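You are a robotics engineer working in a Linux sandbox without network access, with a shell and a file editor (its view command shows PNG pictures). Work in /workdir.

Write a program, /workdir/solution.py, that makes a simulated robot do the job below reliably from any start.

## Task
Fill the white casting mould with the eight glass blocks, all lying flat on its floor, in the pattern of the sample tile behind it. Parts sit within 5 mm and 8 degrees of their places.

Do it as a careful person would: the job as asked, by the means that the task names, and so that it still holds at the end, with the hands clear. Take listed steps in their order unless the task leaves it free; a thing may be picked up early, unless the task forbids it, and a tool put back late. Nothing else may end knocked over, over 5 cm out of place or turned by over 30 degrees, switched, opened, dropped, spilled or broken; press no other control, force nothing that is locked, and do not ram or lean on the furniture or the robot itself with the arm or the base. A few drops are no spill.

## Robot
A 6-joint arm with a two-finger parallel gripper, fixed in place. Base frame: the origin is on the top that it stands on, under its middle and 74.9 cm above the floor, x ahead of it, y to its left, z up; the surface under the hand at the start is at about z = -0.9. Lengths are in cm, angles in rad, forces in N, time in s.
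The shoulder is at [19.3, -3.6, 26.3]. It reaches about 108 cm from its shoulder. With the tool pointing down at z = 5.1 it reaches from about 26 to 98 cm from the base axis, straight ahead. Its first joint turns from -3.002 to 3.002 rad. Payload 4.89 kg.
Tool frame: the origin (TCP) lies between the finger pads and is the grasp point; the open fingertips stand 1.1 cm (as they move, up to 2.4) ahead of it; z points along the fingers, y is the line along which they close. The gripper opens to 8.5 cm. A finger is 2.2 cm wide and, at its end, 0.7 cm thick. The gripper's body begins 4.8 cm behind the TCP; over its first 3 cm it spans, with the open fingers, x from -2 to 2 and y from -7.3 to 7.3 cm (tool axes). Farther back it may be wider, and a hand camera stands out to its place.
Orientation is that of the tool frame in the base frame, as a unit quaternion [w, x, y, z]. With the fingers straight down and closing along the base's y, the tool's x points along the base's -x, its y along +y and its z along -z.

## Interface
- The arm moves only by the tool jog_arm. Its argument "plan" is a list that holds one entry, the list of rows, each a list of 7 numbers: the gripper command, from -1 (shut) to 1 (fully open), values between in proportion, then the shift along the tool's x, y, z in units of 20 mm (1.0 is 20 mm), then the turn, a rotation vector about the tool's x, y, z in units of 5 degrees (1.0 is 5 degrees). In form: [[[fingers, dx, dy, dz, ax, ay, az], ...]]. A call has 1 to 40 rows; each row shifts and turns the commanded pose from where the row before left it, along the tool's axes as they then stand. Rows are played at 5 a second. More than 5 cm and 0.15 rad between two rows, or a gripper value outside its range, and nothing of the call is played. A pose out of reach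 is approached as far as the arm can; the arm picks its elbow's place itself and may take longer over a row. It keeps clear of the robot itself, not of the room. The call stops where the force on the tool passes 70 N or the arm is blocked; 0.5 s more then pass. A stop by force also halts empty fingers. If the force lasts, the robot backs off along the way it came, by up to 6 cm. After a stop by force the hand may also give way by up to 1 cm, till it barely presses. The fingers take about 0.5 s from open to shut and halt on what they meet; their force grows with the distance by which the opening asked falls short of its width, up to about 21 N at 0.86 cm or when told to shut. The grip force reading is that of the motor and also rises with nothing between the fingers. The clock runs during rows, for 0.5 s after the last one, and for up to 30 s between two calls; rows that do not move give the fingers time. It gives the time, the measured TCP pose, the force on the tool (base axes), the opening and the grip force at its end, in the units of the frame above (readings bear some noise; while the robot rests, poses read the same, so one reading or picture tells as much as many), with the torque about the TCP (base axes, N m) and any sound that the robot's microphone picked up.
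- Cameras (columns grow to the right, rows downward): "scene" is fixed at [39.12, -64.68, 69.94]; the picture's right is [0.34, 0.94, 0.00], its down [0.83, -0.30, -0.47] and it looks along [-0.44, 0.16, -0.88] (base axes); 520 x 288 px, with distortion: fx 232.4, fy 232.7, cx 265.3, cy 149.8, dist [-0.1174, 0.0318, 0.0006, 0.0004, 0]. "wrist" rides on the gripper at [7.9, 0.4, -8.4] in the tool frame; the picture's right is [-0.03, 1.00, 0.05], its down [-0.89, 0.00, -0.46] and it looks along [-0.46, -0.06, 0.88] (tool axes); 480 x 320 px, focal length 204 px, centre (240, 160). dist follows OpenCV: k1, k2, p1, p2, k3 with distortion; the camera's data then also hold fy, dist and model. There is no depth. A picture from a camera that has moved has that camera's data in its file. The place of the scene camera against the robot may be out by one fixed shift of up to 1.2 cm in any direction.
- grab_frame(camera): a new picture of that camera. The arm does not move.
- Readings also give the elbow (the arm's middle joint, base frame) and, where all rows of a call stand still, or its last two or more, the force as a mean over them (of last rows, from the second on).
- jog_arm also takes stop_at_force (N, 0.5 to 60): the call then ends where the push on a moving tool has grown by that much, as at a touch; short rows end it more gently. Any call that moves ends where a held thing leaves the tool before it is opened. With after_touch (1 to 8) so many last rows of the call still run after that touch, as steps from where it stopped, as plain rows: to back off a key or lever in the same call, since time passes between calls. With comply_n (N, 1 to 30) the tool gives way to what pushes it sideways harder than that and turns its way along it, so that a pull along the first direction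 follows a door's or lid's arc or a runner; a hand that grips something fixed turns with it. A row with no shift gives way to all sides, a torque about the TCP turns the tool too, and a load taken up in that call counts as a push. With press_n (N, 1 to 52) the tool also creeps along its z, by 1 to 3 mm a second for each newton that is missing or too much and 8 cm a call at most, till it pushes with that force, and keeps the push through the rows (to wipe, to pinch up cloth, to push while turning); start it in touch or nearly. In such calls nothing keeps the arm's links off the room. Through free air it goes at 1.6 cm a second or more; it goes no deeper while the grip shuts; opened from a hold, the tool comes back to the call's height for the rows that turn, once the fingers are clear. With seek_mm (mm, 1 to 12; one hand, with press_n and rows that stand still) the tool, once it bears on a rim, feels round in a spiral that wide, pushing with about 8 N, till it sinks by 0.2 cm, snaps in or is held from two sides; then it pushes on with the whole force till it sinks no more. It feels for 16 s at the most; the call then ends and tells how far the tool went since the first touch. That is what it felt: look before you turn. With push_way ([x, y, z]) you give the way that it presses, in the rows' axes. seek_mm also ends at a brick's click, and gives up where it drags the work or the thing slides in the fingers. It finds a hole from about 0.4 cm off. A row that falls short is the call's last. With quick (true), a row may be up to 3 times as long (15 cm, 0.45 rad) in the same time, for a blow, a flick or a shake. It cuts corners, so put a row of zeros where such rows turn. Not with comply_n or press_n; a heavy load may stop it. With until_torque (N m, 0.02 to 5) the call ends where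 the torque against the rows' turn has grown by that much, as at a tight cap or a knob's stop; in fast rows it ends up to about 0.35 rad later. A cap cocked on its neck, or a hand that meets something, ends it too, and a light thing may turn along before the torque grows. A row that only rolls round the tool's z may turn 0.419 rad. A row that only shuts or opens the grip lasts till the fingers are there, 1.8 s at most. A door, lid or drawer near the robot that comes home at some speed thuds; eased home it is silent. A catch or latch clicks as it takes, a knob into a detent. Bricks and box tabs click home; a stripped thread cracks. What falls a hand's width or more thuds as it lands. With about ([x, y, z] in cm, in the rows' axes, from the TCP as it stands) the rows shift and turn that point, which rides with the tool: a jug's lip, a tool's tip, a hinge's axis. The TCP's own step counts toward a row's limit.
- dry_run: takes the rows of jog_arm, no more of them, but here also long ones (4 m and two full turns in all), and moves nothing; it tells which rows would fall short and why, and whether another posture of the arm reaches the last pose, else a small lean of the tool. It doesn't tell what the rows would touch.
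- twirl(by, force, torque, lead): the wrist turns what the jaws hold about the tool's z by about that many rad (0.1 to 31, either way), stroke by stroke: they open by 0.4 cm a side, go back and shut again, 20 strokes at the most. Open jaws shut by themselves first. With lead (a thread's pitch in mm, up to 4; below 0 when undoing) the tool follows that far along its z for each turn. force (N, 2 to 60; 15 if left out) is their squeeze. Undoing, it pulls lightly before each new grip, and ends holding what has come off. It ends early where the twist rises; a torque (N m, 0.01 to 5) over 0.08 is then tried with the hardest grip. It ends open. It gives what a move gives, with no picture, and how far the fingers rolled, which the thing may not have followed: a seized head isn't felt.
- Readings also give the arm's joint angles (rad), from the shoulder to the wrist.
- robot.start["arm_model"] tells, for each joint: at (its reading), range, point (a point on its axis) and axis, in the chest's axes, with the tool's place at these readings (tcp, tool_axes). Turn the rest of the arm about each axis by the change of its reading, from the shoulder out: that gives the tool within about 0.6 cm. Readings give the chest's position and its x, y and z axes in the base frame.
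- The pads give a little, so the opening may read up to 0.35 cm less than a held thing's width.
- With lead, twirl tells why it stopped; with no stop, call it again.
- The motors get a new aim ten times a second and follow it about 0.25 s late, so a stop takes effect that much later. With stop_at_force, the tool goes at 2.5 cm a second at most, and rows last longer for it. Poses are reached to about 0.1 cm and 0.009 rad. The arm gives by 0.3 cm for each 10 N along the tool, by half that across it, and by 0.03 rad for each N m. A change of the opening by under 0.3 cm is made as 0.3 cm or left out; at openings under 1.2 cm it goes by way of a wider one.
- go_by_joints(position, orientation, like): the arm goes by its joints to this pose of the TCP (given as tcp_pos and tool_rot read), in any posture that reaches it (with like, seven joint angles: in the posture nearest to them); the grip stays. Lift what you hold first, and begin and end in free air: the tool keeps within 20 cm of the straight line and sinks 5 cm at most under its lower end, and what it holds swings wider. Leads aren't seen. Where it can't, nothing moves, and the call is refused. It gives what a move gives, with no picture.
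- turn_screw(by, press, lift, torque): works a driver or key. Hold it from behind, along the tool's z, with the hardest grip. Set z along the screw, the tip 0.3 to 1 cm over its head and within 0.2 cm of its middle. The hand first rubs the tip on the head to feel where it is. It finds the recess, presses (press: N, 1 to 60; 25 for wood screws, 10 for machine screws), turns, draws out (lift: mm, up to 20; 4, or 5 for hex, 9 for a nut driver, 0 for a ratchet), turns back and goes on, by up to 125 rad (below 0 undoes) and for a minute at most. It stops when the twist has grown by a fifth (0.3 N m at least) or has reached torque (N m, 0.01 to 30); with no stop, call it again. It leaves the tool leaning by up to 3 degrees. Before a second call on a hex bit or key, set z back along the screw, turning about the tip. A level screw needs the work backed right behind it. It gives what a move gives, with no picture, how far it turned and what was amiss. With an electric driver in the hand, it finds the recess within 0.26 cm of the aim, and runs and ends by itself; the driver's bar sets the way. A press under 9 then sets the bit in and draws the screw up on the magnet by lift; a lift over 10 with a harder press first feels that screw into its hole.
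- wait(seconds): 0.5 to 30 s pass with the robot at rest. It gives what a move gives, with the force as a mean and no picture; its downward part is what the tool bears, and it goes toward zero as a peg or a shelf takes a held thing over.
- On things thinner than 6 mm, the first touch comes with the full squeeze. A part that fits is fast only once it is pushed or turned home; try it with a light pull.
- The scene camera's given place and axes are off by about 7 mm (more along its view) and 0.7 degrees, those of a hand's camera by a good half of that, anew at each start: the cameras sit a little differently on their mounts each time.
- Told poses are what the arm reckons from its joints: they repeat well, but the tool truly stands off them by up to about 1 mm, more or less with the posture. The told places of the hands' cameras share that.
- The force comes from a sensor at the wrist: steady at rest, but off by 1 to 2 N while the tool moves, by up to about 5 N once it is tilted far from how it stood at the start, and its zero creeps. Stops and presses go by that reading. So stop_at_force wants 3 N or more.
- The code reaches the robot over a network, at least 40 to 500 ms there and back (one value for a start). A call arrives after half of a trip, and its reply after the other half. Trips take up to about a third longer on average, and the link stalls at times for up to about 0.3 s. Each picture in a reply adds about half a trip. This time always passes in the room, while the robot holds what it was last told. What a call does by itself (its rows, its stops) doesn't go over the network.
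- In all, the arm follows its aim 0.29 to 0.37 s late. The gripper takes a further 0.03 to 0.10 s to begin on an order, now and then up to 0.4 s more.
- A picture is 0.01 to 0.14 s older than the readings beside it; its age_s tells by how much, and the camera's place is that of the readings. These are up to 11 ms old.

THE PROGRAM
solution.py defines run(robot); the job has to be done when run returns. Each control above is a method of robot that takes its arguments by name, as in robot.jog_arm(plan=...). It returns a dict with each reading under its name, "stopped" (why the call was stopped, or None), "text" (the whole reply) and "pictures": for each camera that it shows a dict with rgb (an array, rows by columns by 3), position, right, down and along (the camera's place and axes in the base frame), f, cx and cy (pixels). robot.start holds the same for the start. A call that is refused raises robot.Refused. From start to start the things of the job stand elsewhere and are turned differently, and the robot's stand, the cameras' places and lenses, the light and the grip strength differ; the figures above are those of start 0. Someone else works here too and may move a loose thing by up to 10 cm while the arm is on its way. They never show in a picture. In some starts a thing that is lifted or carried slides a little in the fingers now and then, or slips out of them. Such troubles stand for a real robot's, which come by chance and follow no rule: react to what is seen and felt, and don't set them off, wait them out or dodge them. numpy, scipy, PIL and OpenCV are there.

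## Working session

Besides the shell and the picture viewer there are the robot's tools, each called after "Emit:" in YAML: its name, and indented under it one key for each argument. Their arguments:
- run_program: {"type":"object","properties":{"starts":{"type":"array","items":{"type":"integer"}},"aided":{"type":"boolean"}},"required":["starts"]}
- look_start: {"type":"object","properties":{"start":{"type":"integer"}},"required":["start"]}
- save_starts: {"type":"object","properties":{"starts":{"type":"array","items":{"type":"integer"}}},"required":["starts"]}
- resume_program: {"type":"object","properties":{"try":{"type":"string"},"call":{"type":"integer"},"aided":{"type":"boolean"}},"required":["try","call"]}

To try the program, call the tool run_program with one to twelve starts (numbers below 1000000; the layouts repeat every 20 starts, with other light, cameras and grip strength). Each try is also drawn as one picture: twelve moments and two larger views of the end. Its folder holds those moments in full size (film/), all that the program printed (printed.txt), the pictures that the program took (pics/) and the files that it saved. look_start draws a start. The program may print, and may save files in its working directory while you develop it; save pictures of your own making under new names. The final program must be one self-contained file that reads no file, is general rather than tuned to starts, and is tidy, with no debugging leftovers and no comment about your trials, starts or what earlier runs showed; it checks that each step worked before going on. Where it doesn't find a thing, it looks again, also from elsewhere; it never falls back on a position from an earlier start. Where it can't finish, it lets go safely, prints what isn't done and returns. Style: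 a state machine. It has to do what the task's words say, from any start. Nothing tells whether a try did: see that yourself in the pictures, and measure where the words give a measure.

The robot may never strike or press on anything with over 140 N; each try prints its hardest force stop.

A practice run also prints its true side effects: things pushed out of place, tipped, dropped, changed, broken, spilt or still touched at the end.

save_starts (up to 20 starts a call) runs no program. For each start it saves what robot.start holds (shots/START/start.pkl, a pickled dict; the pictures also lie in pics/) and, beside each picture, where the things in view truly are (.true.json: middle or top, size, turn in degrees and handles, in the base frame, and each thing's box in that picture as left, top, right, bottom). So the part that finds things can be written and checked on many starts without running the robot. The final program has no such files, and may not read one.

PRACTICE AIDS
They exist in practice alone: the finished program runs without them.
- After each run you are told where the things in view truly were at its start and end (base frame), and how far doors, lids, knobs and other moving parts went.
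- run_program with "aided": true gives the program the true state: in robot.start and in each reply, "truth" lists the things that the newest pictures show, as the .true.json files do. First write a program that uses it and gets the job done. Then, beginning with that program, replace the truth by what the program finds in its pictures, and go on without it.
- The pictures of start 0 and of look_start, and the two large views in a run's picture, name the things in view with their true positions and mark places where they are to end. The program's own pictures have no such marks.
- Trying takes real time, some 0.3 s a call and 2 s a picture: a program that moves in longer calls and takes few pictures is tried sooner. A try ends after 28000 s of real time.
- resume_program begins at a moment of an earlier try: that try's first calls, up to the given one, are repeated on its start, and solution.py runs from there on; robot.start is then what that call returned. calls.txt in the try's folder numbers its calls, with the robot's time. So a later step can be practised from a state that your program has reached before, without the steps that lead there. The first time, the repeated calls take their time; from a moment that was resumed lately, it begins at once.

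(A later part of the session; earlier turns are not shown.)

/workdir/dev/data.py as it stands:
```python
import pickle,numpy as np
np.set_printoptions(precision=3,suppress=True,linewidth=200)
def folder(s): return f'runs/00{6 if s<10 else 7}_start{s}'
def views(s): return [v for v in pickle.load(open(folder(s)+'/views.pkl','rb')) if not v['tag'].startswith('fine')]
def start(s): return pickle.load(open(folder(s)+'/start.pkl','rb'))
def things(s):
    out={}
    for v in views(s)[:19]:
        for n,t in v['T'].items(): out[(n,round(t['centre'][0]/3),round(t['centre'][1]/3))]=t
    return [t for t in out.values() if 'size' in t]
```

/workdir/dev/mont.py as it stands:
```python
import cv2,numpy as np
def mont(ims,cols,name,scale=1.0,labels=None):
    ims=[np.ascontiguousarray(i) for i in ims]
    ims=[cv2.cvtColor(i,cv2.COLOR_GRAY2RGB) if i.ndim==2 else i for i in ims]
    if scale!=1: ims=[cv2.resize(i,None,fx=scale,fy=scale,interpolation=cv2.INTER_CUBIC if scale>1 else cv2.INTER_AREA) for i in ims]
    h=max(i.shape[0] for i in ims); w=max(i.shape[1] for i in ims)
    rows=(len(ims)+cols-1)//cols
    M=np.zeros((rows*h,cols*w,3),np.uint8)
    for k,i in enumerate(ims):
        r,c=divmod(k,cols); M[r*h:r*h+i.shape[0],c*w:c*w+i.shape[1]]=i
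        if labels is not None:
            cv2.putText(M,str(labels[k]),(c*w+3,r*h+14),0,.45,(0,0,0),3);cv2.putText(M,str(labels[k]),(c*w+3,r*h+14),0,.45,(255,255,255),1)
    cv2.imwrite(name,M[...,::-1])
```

```bash
cd /workdir; python dev/sum.py 019; grep -a KEY runs/019*/log.txt | grep -v thud | cut -c1-220
```

```text
019_start36 read_sample:2 approach:12 grasp:10 inspect:9 gauge:9 set_aside:2 nudge:1 search:1 pat[0.09, 0.08] proud 0 gauge -0.00..0.02 | err 0.26 yaw 1 tilt 0 dz 0.0 #351
019_start37 measure_mould:2 approach:12 grasp:12 carry:9 inspect:10 set_aside:3 lost:1 search:2 pat[0.11, 0.07] proud 0 gauge -0.04..0.00 | err 0.25 yaw 1 tilt 0 dz 0.0 #392
019_start38 approach:9 grasp:9 set_aside:1 pat[0.09, 0.07] proud 0 gauge -0.01..0.03 | err 0.25 yaw 0 tilt 0 dz 0.0 #301
019_start39 approach:10 grasp:10 set_aside:2 pat[0.1, 0.08] proud 0 gauge -0.01..0.02 | err 0.26 yaw 1 tilt 0 dz 0.0 #337
019_start40 read_sample:11 pat[] proud 0 | err 29.50 yaw 161 tilt 0 dz 0.0 #61
019_start41 read_sample:2 approach:9 grasp:9 set_aside:1 pat[0.13, 0.09] proud 0 gauge -0.05..-0.00 | err 0.21 yaw 1 tilt 0 dz 0.0 #304
019_start42 read_sample:2 approach:10 grasp:9 set_aside:1 pat[0.15, 0.08] proud 0 gauge -0.03..0.01 | err 0.25 yaw 1 tilt 0 dz 0.0 #308
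019_start43 measure_mould:2 approach:9 grasp:9 set_aside:1 pat[0.06, 0.07] proud 0 gauge -0.05..-0.02 | err 0.29 yaw 2 tilt 0 dz 0.0 #321
019_start44 read_sample:2 approach:10 grasp:10 set_aside:2 pat[0.09, 0.05] proud 0 gauge -0.03..0.00 | err 0.25 yaw 1 tilt 0 dz 0.0 #316
019_start45 read_sample:2 approach:10 grasp:10 carry:9 lost:1 search:1 inspect:9 set_aside:1 pat[0.1, 0.1] proud 0 gauge -0.03..-0.01 | err 0.19 yaw 0 tilt 0 dz 0.0 #333
019_start46 approach:13 grasp:13 set_aside:5 pat[0.09, 0.07] proud 0 gauge 0.00..0.03 | err 0.28 yaw 0 tilt 0 dz 0.0 #349
019_start49 read_sample:2 approach:12 grasp:10 inspect:9 gauge:9 set_aside:2 nudge:1 search:1 pat[0.1, 0.1] proud 0 gauge -0.06..-0.02 | err 0.28 yaw 1 tilt 0 dz 0.0 #352
```

```bash
cd /workdir && cut -c1-220 runs/019_start40/log.txt | head -60; wc -l src/*.py; cat dev/build.sh; cat dev/lib.py
```

```text
0.00 find_mould None   #0
4.20 survey None   #5
  survey 9 (20.58 -54.47 1.25 1.07 14.09) 1.00 [ 0.21 -0.69 -0.43 -0.    0.    0.  ]
23.20 read_sample None   #30
  tile 0.73 0.86 [ 45.78 -53.47   9.27] -87.63 58.86 38.45
31.10 read_sample None   #33
  tile 0.72 0.90 [ 45.75 -53.5    9.31] -87.17 58.73 38.30
32.60 read_sample None   #36
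  tile 0.58 0.96 [ 46.18 -53.16   8.8 ] -83.68 65.16 38.14
34.20 read_sample None   #39
  tile 0.77 1.34 [ 45.33 -53.28   9.66] -82.21 64.88 40.85
36.20 read_sample None   #42
  tile 0.64 0.89 [ 45.68 -53.24   9.1 ] -86.81 61.37 35.71
38.10 read_sample None   #45
  tile 0.83 1.25 [ 45.41 -53.55   9.49] -78.15 62.78 39.00
39.70 read_sample None   #48
  tile 0.73 1.37 [ 46.04 -53.57   9.18] -74.23 56.92 38.70
41.20 read_sample None   #51
  tile 0.67 1.78 [ 46.77 -53.21   8.51] -62.26 57.92 38.67
42.70 read_sample None   #54
  tile 0.83 1.51 [ 45.3  -53.67   9.53] -70.89 67.33 40.80
44.70 read_sample None   #57
  tile 0.59 1.34 [ 46.02 -53.31   9.07] -74.04 65.42 36.21
46.60 read_sample None   #60
46.60 withdraw None   #60
  240 src/a_geom.py
  203 src/b_view.py
   68 src/c_mould.py
  114 src/d_tile.py
  161 src/e_block.py
  137 src/f_room.py
  167 src/g_arm.py
  125 src/h_plan.py
  561 src/i_job.py
 1776 total
#!/bin/bash
cd /workdir; cat src/*.py dev/rec.py $1 > solution.py; python -c "import solution"; wc -l solution.py
import glob,sys,time
sys.path.insert(0,'/workdir/dev')
import data
from mont import mont
import os
for f in sorted(glob.glob(os.environ.get('SRC','/workdir/src')+'/*.py')): exec(compile(open(f).read(),f,'exec'))
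np.set_printoptions(precision=2,suppress=True,linewidth=200)
def mkview(v,cam):
    w=View(v['pic'],cam,[s.carried(v['p'],v['R']) for s in finger_solids(v['w'])]); w.tag=v['tag']; w.T=v['T']; w.p=v['p']; return w
def draw(view,solids,scale=2,col=(0,255,0),img=None,crop=None):
    im=cv2.resize(view.rgb.astype(np.uint8),None,fx=scale,fy=scale,interpolation=cv2.INTER_CUBIC) if img is None else img
    for s in solids:
        P=(view.project(s.corners())+.5)*scale-.5
        for a,b in s.edges_seen(view.eye)[0]:
            cv2.line(im,tuple(int(x) for x in np.round(P[a]*16)),tuple(int(x) for x in np.round(P[b]*16)),col,1,cv2.LINE_AA,4)
    if crop:
        c=(view.project(solids[0].pos)*scale); im=cv2.getRectSubPix(im,(crop,crop),(float(round(c[0])),float(round(c[1]))))
    return im
import pickle
def load(s):
    e,x=pickle.load(open('/workdir/dev/cal.pkl','rb'))[s]
    cam=Camera(); cam.error=e; V=[mkview(v,cam) for v in data.views(s)]
    m=mould_solid(*x); T=V[0].T['casting mould']
    cam.white=np.nanmedian(V[0].sample(V[0].rgb,grid(at_height(T['centre'],1.),4,.5)).reshape(-1,3),0)
    return V,m
TRUEPAT={c:np.array(p)/12-.5 for c,p in dict(blue=[(0,0),(3,0),(4.8,3.8),(0,3.8)],teal=[(3,0),(8.6,0),(7.4,3.8),(4.8,3.8)],green=[(8.6,0),(12,0),(12,3.8),(7.4,3.8)],orange=[(0,3.8),(7,3.8),(4.6,8.2),(0,8.2)],yellow=[(7,3.8),(12,3.8),(12,8.2),(4.6,8.2)],purple=[(0,8.2),(4.4,8.2),(2.8,12),(0,12)],red=[(4.4,8.2),(7.6,8.2),(9.2,12),(2.8,12)],black=[(7.6,8.2),(12,8.2),(12,12),(9.2,12)]).items()}
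def bboxc(b): return b.pos+b.rot[:,:2]@((b.outline.min(0)+b.outline.max(0))/2)
class End(Exception): pass
class Replay:
    Refused=KeyError
    def __init__(s,path,upto=None):
        s.start,s.calls=pickle.load(open(glob.glob(f'/workdir/runs/{path}/rec.pkl')[0],'rb')); s.i=0; s.upto=upto or len(s.calls)
    def __getattr__(s,n):
        def f(**k):
            if s.i>=s.upto: raise End()
            m,_,o=s.calls[s.i]
            if m!=n: print('diverged at',s.i,m,n); raise End()
            s.i+=1; return o
        return f
QUIET=[True]
def _fmt(a):
    if isinstance(a, (float, np.floating)): return '%.2f' % a
    if isinstance(a, (list, tuple)): return '(' + ' '.join(_fmt(x) for x in a) + ')'
    return str(a)
def LOG(*a):
    if not QUIET[0]: print(' '.join(_fmt(x) for x in a))
def replay(path,upto=None):
    j=Job(Replay(path,upto))
    try: j.run()
    except End: pass
    return j
def recviews(path,cam=None):
    r=Replay(path); a=Arm(r); out={}
    if cam is not None: a.camera=cam
    for i,(n,k,o) in enumerate(r.calls):
        if 'tcp_pos' in o: a.reading=o
        if n=='grab_frame' and 'wrist' in o['pictures']:
            v=a.view_of(o); v.i=i; v.tool=a.tool_in(v); v.T={t['name']:t for t in o.get('truth',[])}; out[i]=v
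    return out
def hmap(h,sc=4): return np.ascontiguousarray(cv2.applyColorMap(cv2.resize((np.sqrt(h/28)*235).astype(np.uint8),None,fx=sc,fy=sc,interpolation=cv2.INTER_NEAREST),cv2.COLORMAP_TURBO)[...,::-1])
def truthmap(s,c,im,sc=4):
    for t in data.things(s%20):
        col=(255,255,255)
        o=(SQUARE*t['size'][:2])@turn(np.radians(t['yaw'])*UP)[:2,:2].T
        if abs(t['size'][0]-t['size'][1])<.3 and 'mould' not in t['name']: o=np.array([toward(a)[:2] for a in np.linspace(0,6.28,20)])*t['size'][0]/2
        P=((o+t['centre'][:2]-c[:2]+ROOM_RADIUS+.5)*sc).astype(np.int32)
        cv2.polylines(im,[P],True,col,1)
        cv2.putText(im,t['name'][:3] if 'block' in t['name'] else '%d'%t['size'][2],tuple(int(x) for x in P.mean(0)-[8,-4]),0,.35,col,1)
    return im

def PATTERN_ERROR(p): return np.array([12*length(p[c][:,None]-TRUEPAT[c]).min(1).max() for c in COLOURS])
def scenes(old=True):
    for name,d in pickle.load(open('/workdir/dev/ov.pkl','rb')).items():
        for v in d['over']+d['tile']: v.rgb=v.rgb.astype(np.float32)
        yield name,d
        for v in d['over']+d['tile']: v.rgb=None
    for s in range(20*old):
        V,m=load(s); yield f'old{s}',dict(over=V[0:17:2],tile=[v for v in V if v.tag.startswith('sample')],mould=m,things=data.things(s))
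def truetile(D):
    m=D['mould']; k=m.side/15.2; B=[t for t in D['things'] if 'sample' in t['name']][0]; y=np.radians(B['yaw'])
    return Solid(SQUARE*12*k,0.,at_height(B['centre'],m.bottom+11.6*k)-.8*toward(y+np.pi/2),turn(y*UP)@turn([.96,0,0]))
Camera.hues,Camera.saturations=np.transpose(list(GLASS.values()))[:2]
def loccalls(name,only=None):
    calls,tv=pickle.load(open(f'/workdir/dev/loc_{name}.pkl','rb')); tv.rgb=tv.rgb8.astype(np.float32); learn_colours(tv)
    for n,c in enumerate(calls):
        if only is not None and n not in only: continue
        for v in c['views']: v.rgb=v.rgb8.astype(np.float32)
        j=Job.__new__(Job); j.__dict__.update({k:(v.copy() if isinstance(v,dict) else v) for k,v in c['state'].items()}); tv.camera.error=c['error']
        T=[v.T[k] for v in c['views'] if (k:=c['args'][0]+' glass block') in v.T]
        j.fallen=set()
        yield n,c,j,T[-1] if T else None
        for v in c['views']: v.rgb=None
```

```bash
cd /workdir && cat src/a_geom.py src/b_view.py src/c_mould.py src/d_tile.py
```

```text
"""Fill the casting mould with the glass blocks, in the pattern of the sample tile.

Lengths are in cm and angles in rad, in the robot's base frame unless said otherwise.
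"""
from collections import Counter
from copy import copy
from dataclasses import dataclass, replace
from functools import lru_cache
from heapq import heapify, heappop, heappush
from itertools import combinations, product

import cv2
import numpy as np
from scipy import ndimage
from scipy.optimize import least_squares
from scipy.spatial.transform import Rotation

# Proportions of the casting set, as fractions of the mould's outer side.
MOULD_HEIGHT = 0.158
MOULD_DEPTH = 0.066
MOULD_MOUTH = 0.829
MOULD_INSIDE = 0.803
PATTERN_SIDE = 0.790
BLOCK_HEIGHT = 0.145
MOULD_SIDES = np.arange(13.0, 18.1, 0.5)
BLOCK_PLAY = 0.05
WALL_PUSH = 0.04
BLOCK_BEVEL = 0.035
ROOM_RADIUS = 60
ROOM_HEIGHT = 28
STAND_RADIUS = 44
STAND_HEIGHT = 14
CRUISE = 32.0
MARGIN = 2.5
REGRIP_COST = 6.0
FULL_OPENING = 8.52
MAX_ROWS = 40
LEANS = np.radians([0, 10, -10, 20, -20, 30, -30, 40, 50, 60])
SIDESTEPS = ((0, 0), (0.1, 0.1), (-0.1, -0.1), (0.1, -0.1), (-0.1, 0.1))
SKEWS = (0.0, 0.3, -0.3)

# Coloured glass: its usual hue (degrees) and saturation, the share of that saturation which it keeps
# under a sheen, and its least vividness (saturation times brightness, white being 1 bright).
GLASS = {"red": (-3, 0.8, 0.62, 0.15), "orange": (18, 0.83, 0.68, 0.36), "yellow": (50, 0.84, 0.67, 0.36),
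         "green": (102, 0.75, 0.48, 0.06), "teal": (179, 0.77, 0.4, 0.05), "blue": (226, 0.79, 0.4, 0.05),
         "purple": (266, 0.66, 0.45, 0.05)}
COLOURS = [*GLASS, "black"]

UP = np.array([0.0, 0.0, 1.0])
SQUARE = np.array([[-0.5, -0.5], [0.5, -0.5], [0.5, 0.5], [-0.5, 0.5]])
# The edges of a four-sided prism: first and last corner, then the faces to the left and to the right.
EDGES = np.array([edge for i in range(4) for edge in
                  ([i, (i + 1) % 4, 4, i], [i + 4, (i + 1) % 4 + 4, i, 5], [i, i + 4, i, (i - 1) % 4])])


# ---------------------------------------------------------------- geometry

def turn(vector):
    return cv2.Rodrigues(np.array(vector, float))[0]


def turn_vector(rot):
    return Rotation.from_matrix(rot).as_rotvec()


def turn_between(first, second):
    """The shortest turn from one direction to another, as a vector."""
    axis = np.cross(first, second)
    return unit(axis) * np.arctan2(length(axis), first @ second)


def wrap(angle, period=2 * np.pi):
    return (angle + period / 2) % period - period / 2


def toward(angle):
    return np.array([np.cos(angle), np.sin(angle), 0.0])


def bearing(vector):
    return np.arctan2(vector[1], vector[0])


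def length(vector):
    return np.linalg.norm(vector, axis=-1)


def unit(vector):
    return vector / np.maximum(length(vector), 1e-9)[..., None]


def at_height(point, z):
    return np.array([point[0], point[1], z], float)


def side_lines(outline):
    """Outward normals and offsets of the sides of an anticlockwise convex outline."""
    along = unit(np.roll(outline, -1, 0) - outline)
    normals = np.c_[along[:, 1], -along[:, 0]]
    return normals, (normals * outline).sum(1)


def outline_of(normals, offsets):
    return np.array([np.linalg.solve(normals[[i - 1, i]], offsets[[i - 1, i]]) for i in range(len(normals))])


def hull(points):
    return cv2.convexHull(np.ascontiguousarray(points, np.float32))[:, 0].astype(float)


def centroid(outline):
    m = cv2.moments(outline.astype(np.float32).reshape(-1, 1, 2))
    return np.array([m["m10"], m["m01"]]) / m["m00"]


def gap(first, second):
    """Room between two convex outlines; below zero where they overlap."""
    def beyond(a, b):
        normals, offsets = side_lines(a)
        return ((b @ normals.T).min(0) - offsets).max()
    return max(beyond(first, second), beyond(second, first))


@dataclass(eq=False)
class Solid:
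    """A convex prism: its outline and height, and the pose of its middle."""
    outline: np.ndarray
    height: float
    pos: np.ndarray
    rot: np.ndarray

    @property
    def yaw(self):
        return bearing(self.rot[:, 0])

    @property
    def tilt(self):
        return np.arccos(np.clip(self.rot[2, 2], -1, 1))

    @property
    def side(self):
        return np.ptp(self.outline[:, 1])

    @property
    def top(self):
        return self.corners()[:, 2].max()

    @property
    def bottom(self):
        return self.corners()[:, 2].min()

    def face(self, level=0.5, scale=1.0):
        z = np.full(len(self.outline), level * self.height)
        return np.column_stack([self.outline * scale, z]) @ self.rot.T + self.pos

    def corners(self):
        return np.vstack([self.face(0.5), self.face(-0.5)])

    def footprint(self):
        return hull(self.corners()[:, :2])

    def moved(self, shift, twist=(0, 0, 0)):
        return replace(self, pos=self.pos + shift, rot=self.rot @ turn(twist))

    def laid_on(self, level):
        return replace(self, pos=at_height(self.pos, level + self.height / 2), rot=turn(self.yaw * UP))

    def carried(self, pos, rot):
        """This solid, given in a frame at pos and rot, in that frame's parent."""
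        return replace(self, pos=pos + rot @ self.pos, rot=rot @ self.rot)

    def relative(self, pos, rot):
        return self.carried(-rot.T @ pos, rot.T)

    def grown(self, margin):
        normals, offsets = side_lines(self.outline)
        return replace(self, outline=outline_of(normals, offsets + margin), height=self.height + 2 * margin)

    def planes(self):
        """Normals and offsets of the sides, the top and the bottom."""
        normals, offsets = side_lines(self.outline)
        normals = np.vstack([np.c_[normals, 0 * offsets], UP, -UP]) @ self.rot.T
        return normals, np.r_[offsets, self.height / 2, self.height / 2] + normals @ self.pos

    def edges_seen(self, eye):
        """Corner pairs of the edges that face the eye, and which of them form the silhouette."""
        normals, offsets = self.planes()
        faces = (normals @ eye > offsets)[EDGES[:, 2:]].sum(1)
        return EDGES[faces > 0, :2], faces[faces > 0] == 1

    def entry(self, eye, rays):
        """How many ray lengths from the eye the solid begins; infinite where a ray misses it."""
        normals, offsets = self.planes()
        rate = rays @ normals.T + 1e-12
        crossing = (offsets - eye @ normals.T) / rate
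        enter = np.where(rate < 0, crossing, 0).max(-1)
        return np.where(enter < np.where(rate > 0, crossing, np.inf).min(-1), enter, np.inf)

    def hides(self, eye, points):
        return self.entry(eye, points - eye) < 1


def apart(first, second):
    """How far a solid's corners move, at most, between two of its poses."""
    return length(first.corners() - second.corners()).max()


def room_round(points, solids):
    """How far the nearest of a set of points is from the solids; below zero if it is inside one."""
    return np.min([(points @ normals.T - offsets).max(-1).min(-1)
                   for normals, offsets in (solid.planes() for solid in solids)], 0)


def box(low, high):
    low, high = np.minimum(low, high), np.maximum(low, high)
    return Solid(SQUARE * (high - low)[:2], high[2] - low[2], (low + high) / 2, np.eye(3))


def table_solid(height):
    return box([-200, -200, height - 20], [200, 200, height])


def mould_solid(x, y, yaw, rim, side):
    height = MOULD_HEIGHT * side
    return Solid(SQUARE * side, height, np.array([x, y, rim - height / 2]), turn(yaw * UP))


def fingertip(opening):
    """How far the fingertips stand ahead of the TCP: they swing on parallel links."""
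    return np.sqrt(5.7 ** 2 - (opening / 2 - 0.6) ** 2) - 3.26


def finger_solids(opening):
    """The fingers in the tool frame: the two pads, their backs, their links and the palm."""
    half, tip = opening / 2, fingertip(opening)
    parts = [(1.1, 0.7, tip - 3.8, tip), (0.7, 1.4, tip - 3.8, tip - 1.0), (1.4, 2.8, -6.0, tip - 4.0)]
    fingers = [box([-wide, sign * half, back], [wide, sign * (half + thick), front])
               for wide, thick, back, front in parts for sign in (1, -1)]
    return fingers + [box([-2.0, -7.3, -7.8], [2.0, 7.3, -5.8])]


# ---------------------------------------------------------------- pictures

class Camera:
    """What has been learnt about a camera: the error of its mount, and how it shows white and the glass."""

    def __init__(self):
        self.error = np.zeros(6)
        self.white = np.full(3, 215.0, np.float32)
        self.hues, self.saturations = np.transpose(list(GLASS.values()))[:2]


class View:
    """One picture, with the place it was taken from and the hand that stands in it."""

    def __init__(self, picture, camera, hand=()):
        self.rgb = np.asarray(picture["rgb"], np.float32)
        self.camera = camera
        self.hand = list(hand)
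        self.told_eye = np.array(picture["position"], float)
        self.told_axes = np.array([picture["right"], picture["down"], picture["along"]], float).T
        self.focal = np.array([picture["f"], picture.get("fy", picture["f"])])
        self.middle = np.array([picture["cx"], picture["cy"]]) - 0.5
        self.distortion = picture.get("dist")
        self.size = np.array(self.rgb.shape[1::-1])

    @property
    def eye(self):
        return self.told_eye + self.told_axes @ self.camera.error[:3]

    @property
    def axes(self):
        return self.told_axes @ turn(self.camera.error[3:])

    def softened(self, image):
        """This view with a slightly blurred image in place of its picture."""
        view = copy(self)
        view.rgb = np.sqrt(cv2.GaussianBlur(image.astype(np.float32) ** 2, (0, 0), 0.9))
        return view

    def project(self, points):
        seen = (points - self.eye) @ self.axes
        flat = seen[..., :2] / np.maximum(seen[..., 2:], 0.05)
        if self.distortion is not None:
            r2 = np.minimum((flat ** 2).sum(-1, keepdims=True), 3.0)
            flat = flat * (1 + self.distortion[0] * r2 + self.distortion[1] * r2 ** 2)
        return flat * self.focal + self.middle

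    def rays(self, pixels):
        flat = (pixels - self.middle) / self.focal
        return unit(np.concatenate([flat, np.ones_like(flat[..., :1])], -1) @ self.axes.T)

    def covers(self, pixels, border=0):
        return ((pixels >= border) & (pixels <= self.size - 1 - border)).all(-1)

    def mask(self, solids, margin=0):
        mask = np.zeros(self.rgb.shape[:2], np.uint8)
        for solid in solids:
            cv2.fillConvexPoly(mask, np.round(hull(self.project(solid.corners())) * 16).astype(np.int32), 1, shift=4)
        return cv2.dilate(mask, np.ones((2 * margin + 1,) * 2, np.uint8)) > 0

    def depth(self, solids):
        """For each pixel, how far it is to the nearest of the solids."""
        depth = np.full(self.rgb.shape[:2], np.inf)
        for solid in solids:
            covered = self.mask([solid])
            depth[covered] = np.minimum(depth[covered], solid.entry(self.eye, self.rays(np.argwhere(covered)[:, ::-1])))
        return depth

    def sample(self, image, points):
        """Values of an image of this view at a grid of points; NaN where they are out of sight."""
        image = image.astype(np.float32)
        image[self.mask(self.hand, 4)] = np.nan
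        return cv2.remap(image, self.project(points).astype(np.float32), None, cv2.INTER_LINEAR,
                         borderValue=(np.nan,) * 4)

    def hsv(self):
        return cv2.split(cv2.cvtColor(cv2.GaussianBlur(self.rgb / self.camera.white, (0, 0), 0.6), cv2.COLOR_RGB2HSV))

    def glass(self, colour, shaded=False, pale=False):
        """How much each pixel looks like glass of this colour, also in shade or paled, from 0 to 1."""
        hue, saturation, value = self.hsv()
        if colour == "black":
            return ramp(value * (1 + 2 * saturation), 0.45, 0.33)
        index, hues = COLOURS.index(colour), self.camera.hues
        neighbours = wrap(hues.take([index - 1, index + 1], mode="wrap") - hues[index], 360)
        first, last = hues[index] + 0.47 * neighbours + np.multiply(shaded, (-12, 8))
        palest = (0.36 if pale else GLASS[colour][2]) * self.camera.saturations[index]
        dullest = GLASS[colour][3] * (0.25 if shaded or pale else 1)
        return (ramp(np.abs(wrap(hue - (first + last) / 2, 360)) - (last - first) / 2, 3, -3)
                * ramp(saturation - palest, -0.06, 0.06) * ramp(saturation * value / dullest, 0.85, 1.15))

    def whiteness(self):
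        """How much each pixel stands out as white from the table, from 0 to 1."""
        level = (self.rgb / self.camera.white).min(2)
        table = np.percentile(level[~self.mask(self.hand, 4)], 40)
        return ramp(level / table, 1.15, 1.7)


def ramp(values, zero, one):
    return np.clip((values - zero) / (one - zero), 0, 1)


def best_of(fits):
    """Of pairs of a thing and its score, the one that scores highest."""
    return max(fits, key=lambda fit: fit[1])


def soften(misses, scale):
    """Misses for a least-squares fit, with those far beyond the scale played down."""
    return np.sign(misses) * scale * np.sqrt(np.log1p((misses / scale) ** 2))


def grid(centre, radius, step, across=(1, 0, 0), down=(0, 1, 0)):
    """A square of points round a centre, by rows and columns."""
    ticks = np.arange(-round(radius / step), round(radius / step) + 1) * step
    return centre + ticks[None, :, None] * np.array(across) + ticks[:, None, None] * np.array(down)


def stencil(outline, step, radius):
    """An outline about the origin, drawn with soft edges on such a square of points."""
    cells = 2 * round(radius / step) + 1
    fine = np.zeros((4 * cells, 4 * cells), np.float32)
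    cv2.fillConvexPoly(fine, np.round((outline / step + cells / 2) * 4 - 0.5).astype(np.int32), 1)
    return cv2.resize(fine, (cells, cells), interpolation=cv2.INTER_AREA)


def match(evidence, inside, around):
    """For each place, the mean evidence under one stencil less that under another."""
    kernel = inside / inside.sum() - around / around.sum()
    return cv2.filter2D(np.nan_to_num(evidence - 0.5).astype(np.float32), -1, kernel, borderType=cv2.BORDER_CONSTANT)


def find_edges(view, segments, reach, blockers):
    """Look across each segment, at many places, for the picture's nearest strong edge.

    Gives the pixels found, which of the places are in sight and which of them show an edge.
    """
    share = np.linspace(0.1, 0.9, 16)[None, :, None]
    points = segments[:, :1] * (1 - share) + segments[:, 1:] * share
    pixels = view.project(points)
    along = unit(pixels[:, -1] - pixels[:, 0])[:, None, None]
    normal = along[..., ::-1] * [1, -1]
    steps = np.arange(-reach - 0.75, reach + 0.8, 0.25)
    lines = pixels[:, :, None] + steps[:, None] * normal
    profile = np.mean([cv2.remap(view.rgb, (lines + shift * along).reshape(-1, len(steps), 2).astype(np.float32),
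                                 None, cv2.INTER_CUBIC, borderMode=cv2.BORDER_REPLICATE) for shift in (-1, 0, 1)], 0)
    profile = profile ** 2 / (2 * profile.mean((1, 2), keepdims=True) + 10)
    strength = length(profile[:, 6:] - profile[:, :-6])
    steps = steps[4:-4]
    before, here, after = strength[:, :-2], strength[:, 1:-1], strength[:, 2:]
    peaks = np.where((here >= before) & (here > after) & (here > 9), here, 0)
    best = np.arange(len(peaks)), (np.sqrt(peaks) * np.exp(-(steps / reach) ** 2)).argmax(1)
    bend = np.minimum(before[best] - 2 * here[best] + after[best], -1e-6)
    offset = steps[best[1]] + 0.25 * np.clip(0.5 * (before[best] - after[best]) / bend, -1, 1)
    in_sight = view.covers(pixels, 3) & (length(pixels[:, -1] - pixels[:, 0]) > 4)[:, None]
    for solid in [*(part.grown(0.15) for part in view.hand), *blockers]:
        in_sight &= ~solid.hides(view.eye, points + 0.12 * UP)
    found = pixels + offset.reshape(*in_sight.shape, 1) * normal[:, 0]
    return found, in_sight, in_sight & (peaks[best] > 0).reshape(in_sight.shape)


def fit_edges(views, corners, edges, guess, spread, reaches, blockers=()):
    """Fit a wire model to the edges in the views.

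    corners(x) gives the model's corners for the parameters x; edges(x, view) gives the corner pairs
    that the view sees and which of them must show. spread is how far each parameter may be from
    the guess (0 holds it). Gives the parameters and the share of those edges that showed.
    """
    guess, spread = np.array(guess, float), np.array(spread, float)
    basis = np.diag(spread)[spread > 0]
    change = np.zeros(len(basis))

    def misses(points, view, pairs, found):
        ends = view.project(points)[pairs]
        along = unit(ends[:, 1] - ends[:, 0])
        return ((found - ends[:, :1]) * (along[:, None, ::-1] * [1, -1])).sum(-1)

    def observe(reach):
        x = guess + change @ basis
        points = corners(x)
        for view in views:
            pairs, needed = edges(x, view)
            found, in_sight, shown = find_edges(view, points[pairs], reach, blockers)
            weight = np.minimum(length(np.diff(view.project(points)[pairs], axis=1)) / 40, 1)
            yield view, pairs, found, shown, np.sqrt(weight) * (0.5 + 0.5 * needed[:, None]), \
                weight * in_sight * needed[:, None]

    def residuals(trial, sightings, scale):
        points = corners(guess + trial @ basis)
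        return np.concatenate([0.5 * trial] + [(weight * soften(misses(points, view, pairs, found), scale))[shown]
                                               for view, pairs, found, shown, weight, _ in sightings])

    for reach in reaches:
        change = least_squares(residuals, change, args=(list(observe(reach)), reach / 4), ftol=1e-4, max_nfev=25).x
    x = guess + change @ basis
    hits = dues = 0.0
    for view, pairs, found, shown, _, due in observe(2.5):
        tolerance = max(1.1, 0.09 * view.focal[0] / length(corners(x).mean(0) - view.eye))
        hits += due[shown & (np.abs(misses(corners(x), view, pairs, found)) < tolerance)].sum()
        dues += due.sum()
    return x, hits / max(dues, 16)


# ---------------------------------------------------------------- the mould

RING = np.array([[0, 1], [1, 2], [2, 3], [3, 0]])


def mould_numbers(mould):
    return [*mould.pos[:2], mould.yaw, mould.top, mould.side]


def mould_corners(x):
    mould = mould_solid(*x[:5])
    return np.vstack([mould.face(), mould.face(scale=MOULD_MOUTH)])


def mould_edges(x, view):
    return np.vstack([RING, RING + 4]), np.arange(8) < 4


def spot_moulds(view, centre, radius, sides):
    """White square rims in the view, within a radius of a point at rim height; the likeliest first."""
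    step = 0.3
    points = grid(centre, radius + 10, step)
    evidence = view.sample(view.whiteness(), points)
    best = np.full(evidence.shape, -1.0)
    shape = np.zeros((*evidence.shape, 2))
    for yaw, side in product(np.radians(np.arange(0, 90, 5)), sides):
        square = SQUARE @ turn(yaw * UP)[:2, :2].T
        mouth, rim, beyond = (stencil(square * s, step, 0.85 * side) for s in (MOULD_MOUTH * side, side, side + 2))
        score = match(evidence, rim - mouth, beyond - rim)
        shape[score > best] = yaw, side
        best = np.maximum(best, score)
    peaks = np.argwhere((best == ndimage.maximum_filter(best, 41)) & (best > 0.25))
    peaks = sorted(map(tuple, peaks), key=lambda peak: -best[peak])
    return [mould_solid(*points[peak][:2], shape[peak][0], centre[2], shape[peak][1]) for peak in peaks]


def fit_mould(views, mould, reaches=(6, 3, 2), resize=0.0, blockers=()):
    x, support = fit_edges(views, mould_corners, mould_edges, mould_numbers(mould),
                           [0.5, 0.5, 0.05, 0, resize], reaches, blockers)
    return mould_solid(*x), support


def has_glass_nearby(view, mould):
    points = grid(mould.pos, 30, 0.5)
    return sum((view.sample(view.glass(colour, shaded=True), points) > 0.5).sum() > 15 for colour in GLASS) >= 5


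def is_hollow(view, mould):
    """Whether the rim has an inner edge, which tells the mould from a plain slab."""
    _, in_sight, shown = find_edges(view, mould_corners(mould_numbers(mould))[RING + 4], 2, ())
    return shown.sum() > max(24, 0.7 * in_sight.sum())


def calibrate(views, mould, rim_known):
    """Fit the mould and the error of the camera's mount together, to views from many sides."""
    camera = views[0].camera

    def corners(x):
        camera.error = x[5:]
        return mould_corners(x)

    spread = [1, 1, 0.1, 0 if rim_known else 2, 1] + [0.4] * 3 + [0.007] * 3
    x, support = fit_edges(views, corners, mould_edges, [*mould_numbers(mould), *camera.error], spread,
                           (10, 6, 4, 2.5, 1.5, 1.5))
    camera.error = x[5:]
    return mould_solid(*x[:5]), support


# ---------------------------------------------------------------- the sample tile

def tile_cells(view):
    """A mask of each colour's cell, in a patch that holds them all; None if there is no such patch.

    Cameras differ much in how they show red, orange and yellow, so these are told by their order of hue.
    """
    hue, saturation, value = view.hsv()
    hue, vividness = wrap(hue, 360), saturation * value
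    warm = (np.abs(hue - 20) < 52) & (saturation > 0.55)
    labels = np.stack([warm] * 3 + [view.glass(colour) > 0.5 for colour in COLOURS[3:]]) & ~view.mask(view.hand, 3)
    for share in (0.45, 0.52):  # the table and the tile's board are like a dull orange
        labels[:3] &= vividness > share * ndimage.minimum_filter(vividness * labels[0], 4).max()
        count, patches = cv2.connectedComponents(cv2.dilate(labels.any(0).astype(np.uint8), np.ones((4, 4), np.uint8)))
        areas = np.array([np.bincount(patches[label], minlength=count) for label in labels]).min(0)
        if areas.max() < 15:
            return None
        labels &= patches == areas.argmax()
    yellowness = ramp(hue, *np.percentile(hue[labels[0]], [8, 92]) + [-0.1, 0.1])
    labels[:3] &= np.digitize(yellowness, [0.2, 0.7]) == np.arange(3)[:, None, None]
    return np.array([largest_part(label) for label in labels]) if labels.any((1, 2)).all() else None


def middle_pixel(mask):
    return np.argwhere(mask).mean(0)[::-1]


def largest_part(mask):
    _, parts = cv2.connectedComponents(mask.astype(np.uint8), connectivity=4)
    return mask & (parts == np.bincount(parts[mask], minlength=1).argmax())


def learn_colours(view):
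    """Note how the camera shows each colour of glass, from a view of the tile."""
    shades = np.dstack(view.hsv())
    shades[..., 0] = wrap(shades[..., 0] - 140, 360) + 140
    medians = [np.median(shades[mask], 0) for mask in tile_cells(view)[:len(GLASS)]]
    view.camera.hues, view.camera.saturations, _ = np.transpose(medians)


def outline_edges(x, view):
    return RING, np.ones(4, bool)


def guess_tile(views, mould):
    """Roughly where the tile stands: at about its own height, leaning back and facing the mould."""
    side = PATTERN_SIDE * mould.side
    places = []
    for view in views:
        cells = tile_cells(view)
        if cells is not None:
            ray = view.rays(middle_pixel(cells.any(0)))
            places.append(view.eye + ray * (mould.bottom + side - view.eye[2]) / min(ray[2], -0.01))
    places = [place for place in places if length(place - mould.pos) < 55]
    if not places:
        return None
    place = np.median(places, 0)
    return Solid(SQUARE * side, 0.0, place, turn((bearing(place - mould.pos) - np.pi / 2) * UP) @ turn([1.0, 0, 0]))


def fit_tile(view, guess):
    """The tile's face as a flat solid, x to its right and y up it, and how much of its outline shows."""
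    cells = tile_cells(view)
    if cells is None:
        return guess, 0.0
    patch = ndimage.binary_closing(cells.any(0), iterations=4)
    tile = replace(guess, pos=view.eye + length(guess.pos - view.eye) * view.rays(middle_pixel(patch)))
    for shown, reaches in ((view.softened(np.dstack([255 * patch] * 3)), (14, 8, 4, 2)), (view, (1.6, 1.6, 1.3))):
        x, support = fit_edges([shown], lambda x: tile.moved(x[:3], x[3:]).face(), outline_edges, np.zeros(6),
                               [3] * 3 + [0.2] * 3, reaches)
        tile = tile.moved(x[:3], x[3:])
    return tile, support


def four_corners(mask):
    outline = hull(np.argwhere(mask)[:, ::-1]).astype(np.float32)
    for tolerance in range(2, 40):
        simple = cv2.approxPolyDP(outline, tolerance, True)[:, 0]
        if len(simple) <= 4:
            return simple.astype(int) if len(simple) == 4 else None
    return None


def squared_up(outline):
    """A cell with its nearly level or upright sides made so."""
    normals, _ = side_lines(outline)
    straight = np.abs(normals).max(1) > np.cos(np.radians(6))
    normals[straight] = np.round(normals[straight])
    return outline_of(normals, (normals * (outline + np.roll(outline, -1, 0)) / 2).sum(1))


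def read_pattern(view, tile):
    """The four-sided cell of each colour on a tile of side 1, or None if they don't fill it."""
    points = grid(tile.pos, 0.49 * tile.side, 0.06, *tile.rot.T[:2])
    cores = [ndimage.binary_opening(view.sample(mask, points) > 0.5, iterations=4) for mask in tile_cells(view)]
    if not np.any(cores, (1, 2)).all():
        return None
    owner = np.argmin([ndimage.distance_transform_edt(~largest_part(core)) for core in cores], 0)
    pattern = {}
    for index, colour in enumerate(COLOURS):
        corners = four_corners(owner == index)
        if corners is None:
            return None
        rough = ((points[corners[:, 1], corners[:, 0]] - tile.pos) @ tile.rot[:, :2]).ravel()
        on_rim = np.abs(rough) > 0.46 * tile.side
        rough[on_rim] = np.sign(rough[on_rim]) * tile.side / 2
        x, _ = fit_edges([view.softened(view.rgb)], lambda x: tile.pos + x.reshape(4, 2) @ tile.rot[:, :2].T,
                         outline_edges, rough, 0.5 * ~on_rim, (4, 3, 2, 1.5))
        pattern[colour] = squared_up(x.reshape(4, 2) / tile.side)
    area = sum(cv2.contourArea(cell.astype(np.float32)) for cell in pattern.values())
    overlap = -min(gap(*pair) for pair in combinations(pattern.values(), 2))
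    return pattern if abs(area - 1) < 0.007 and overlap < 0.012 else None
```

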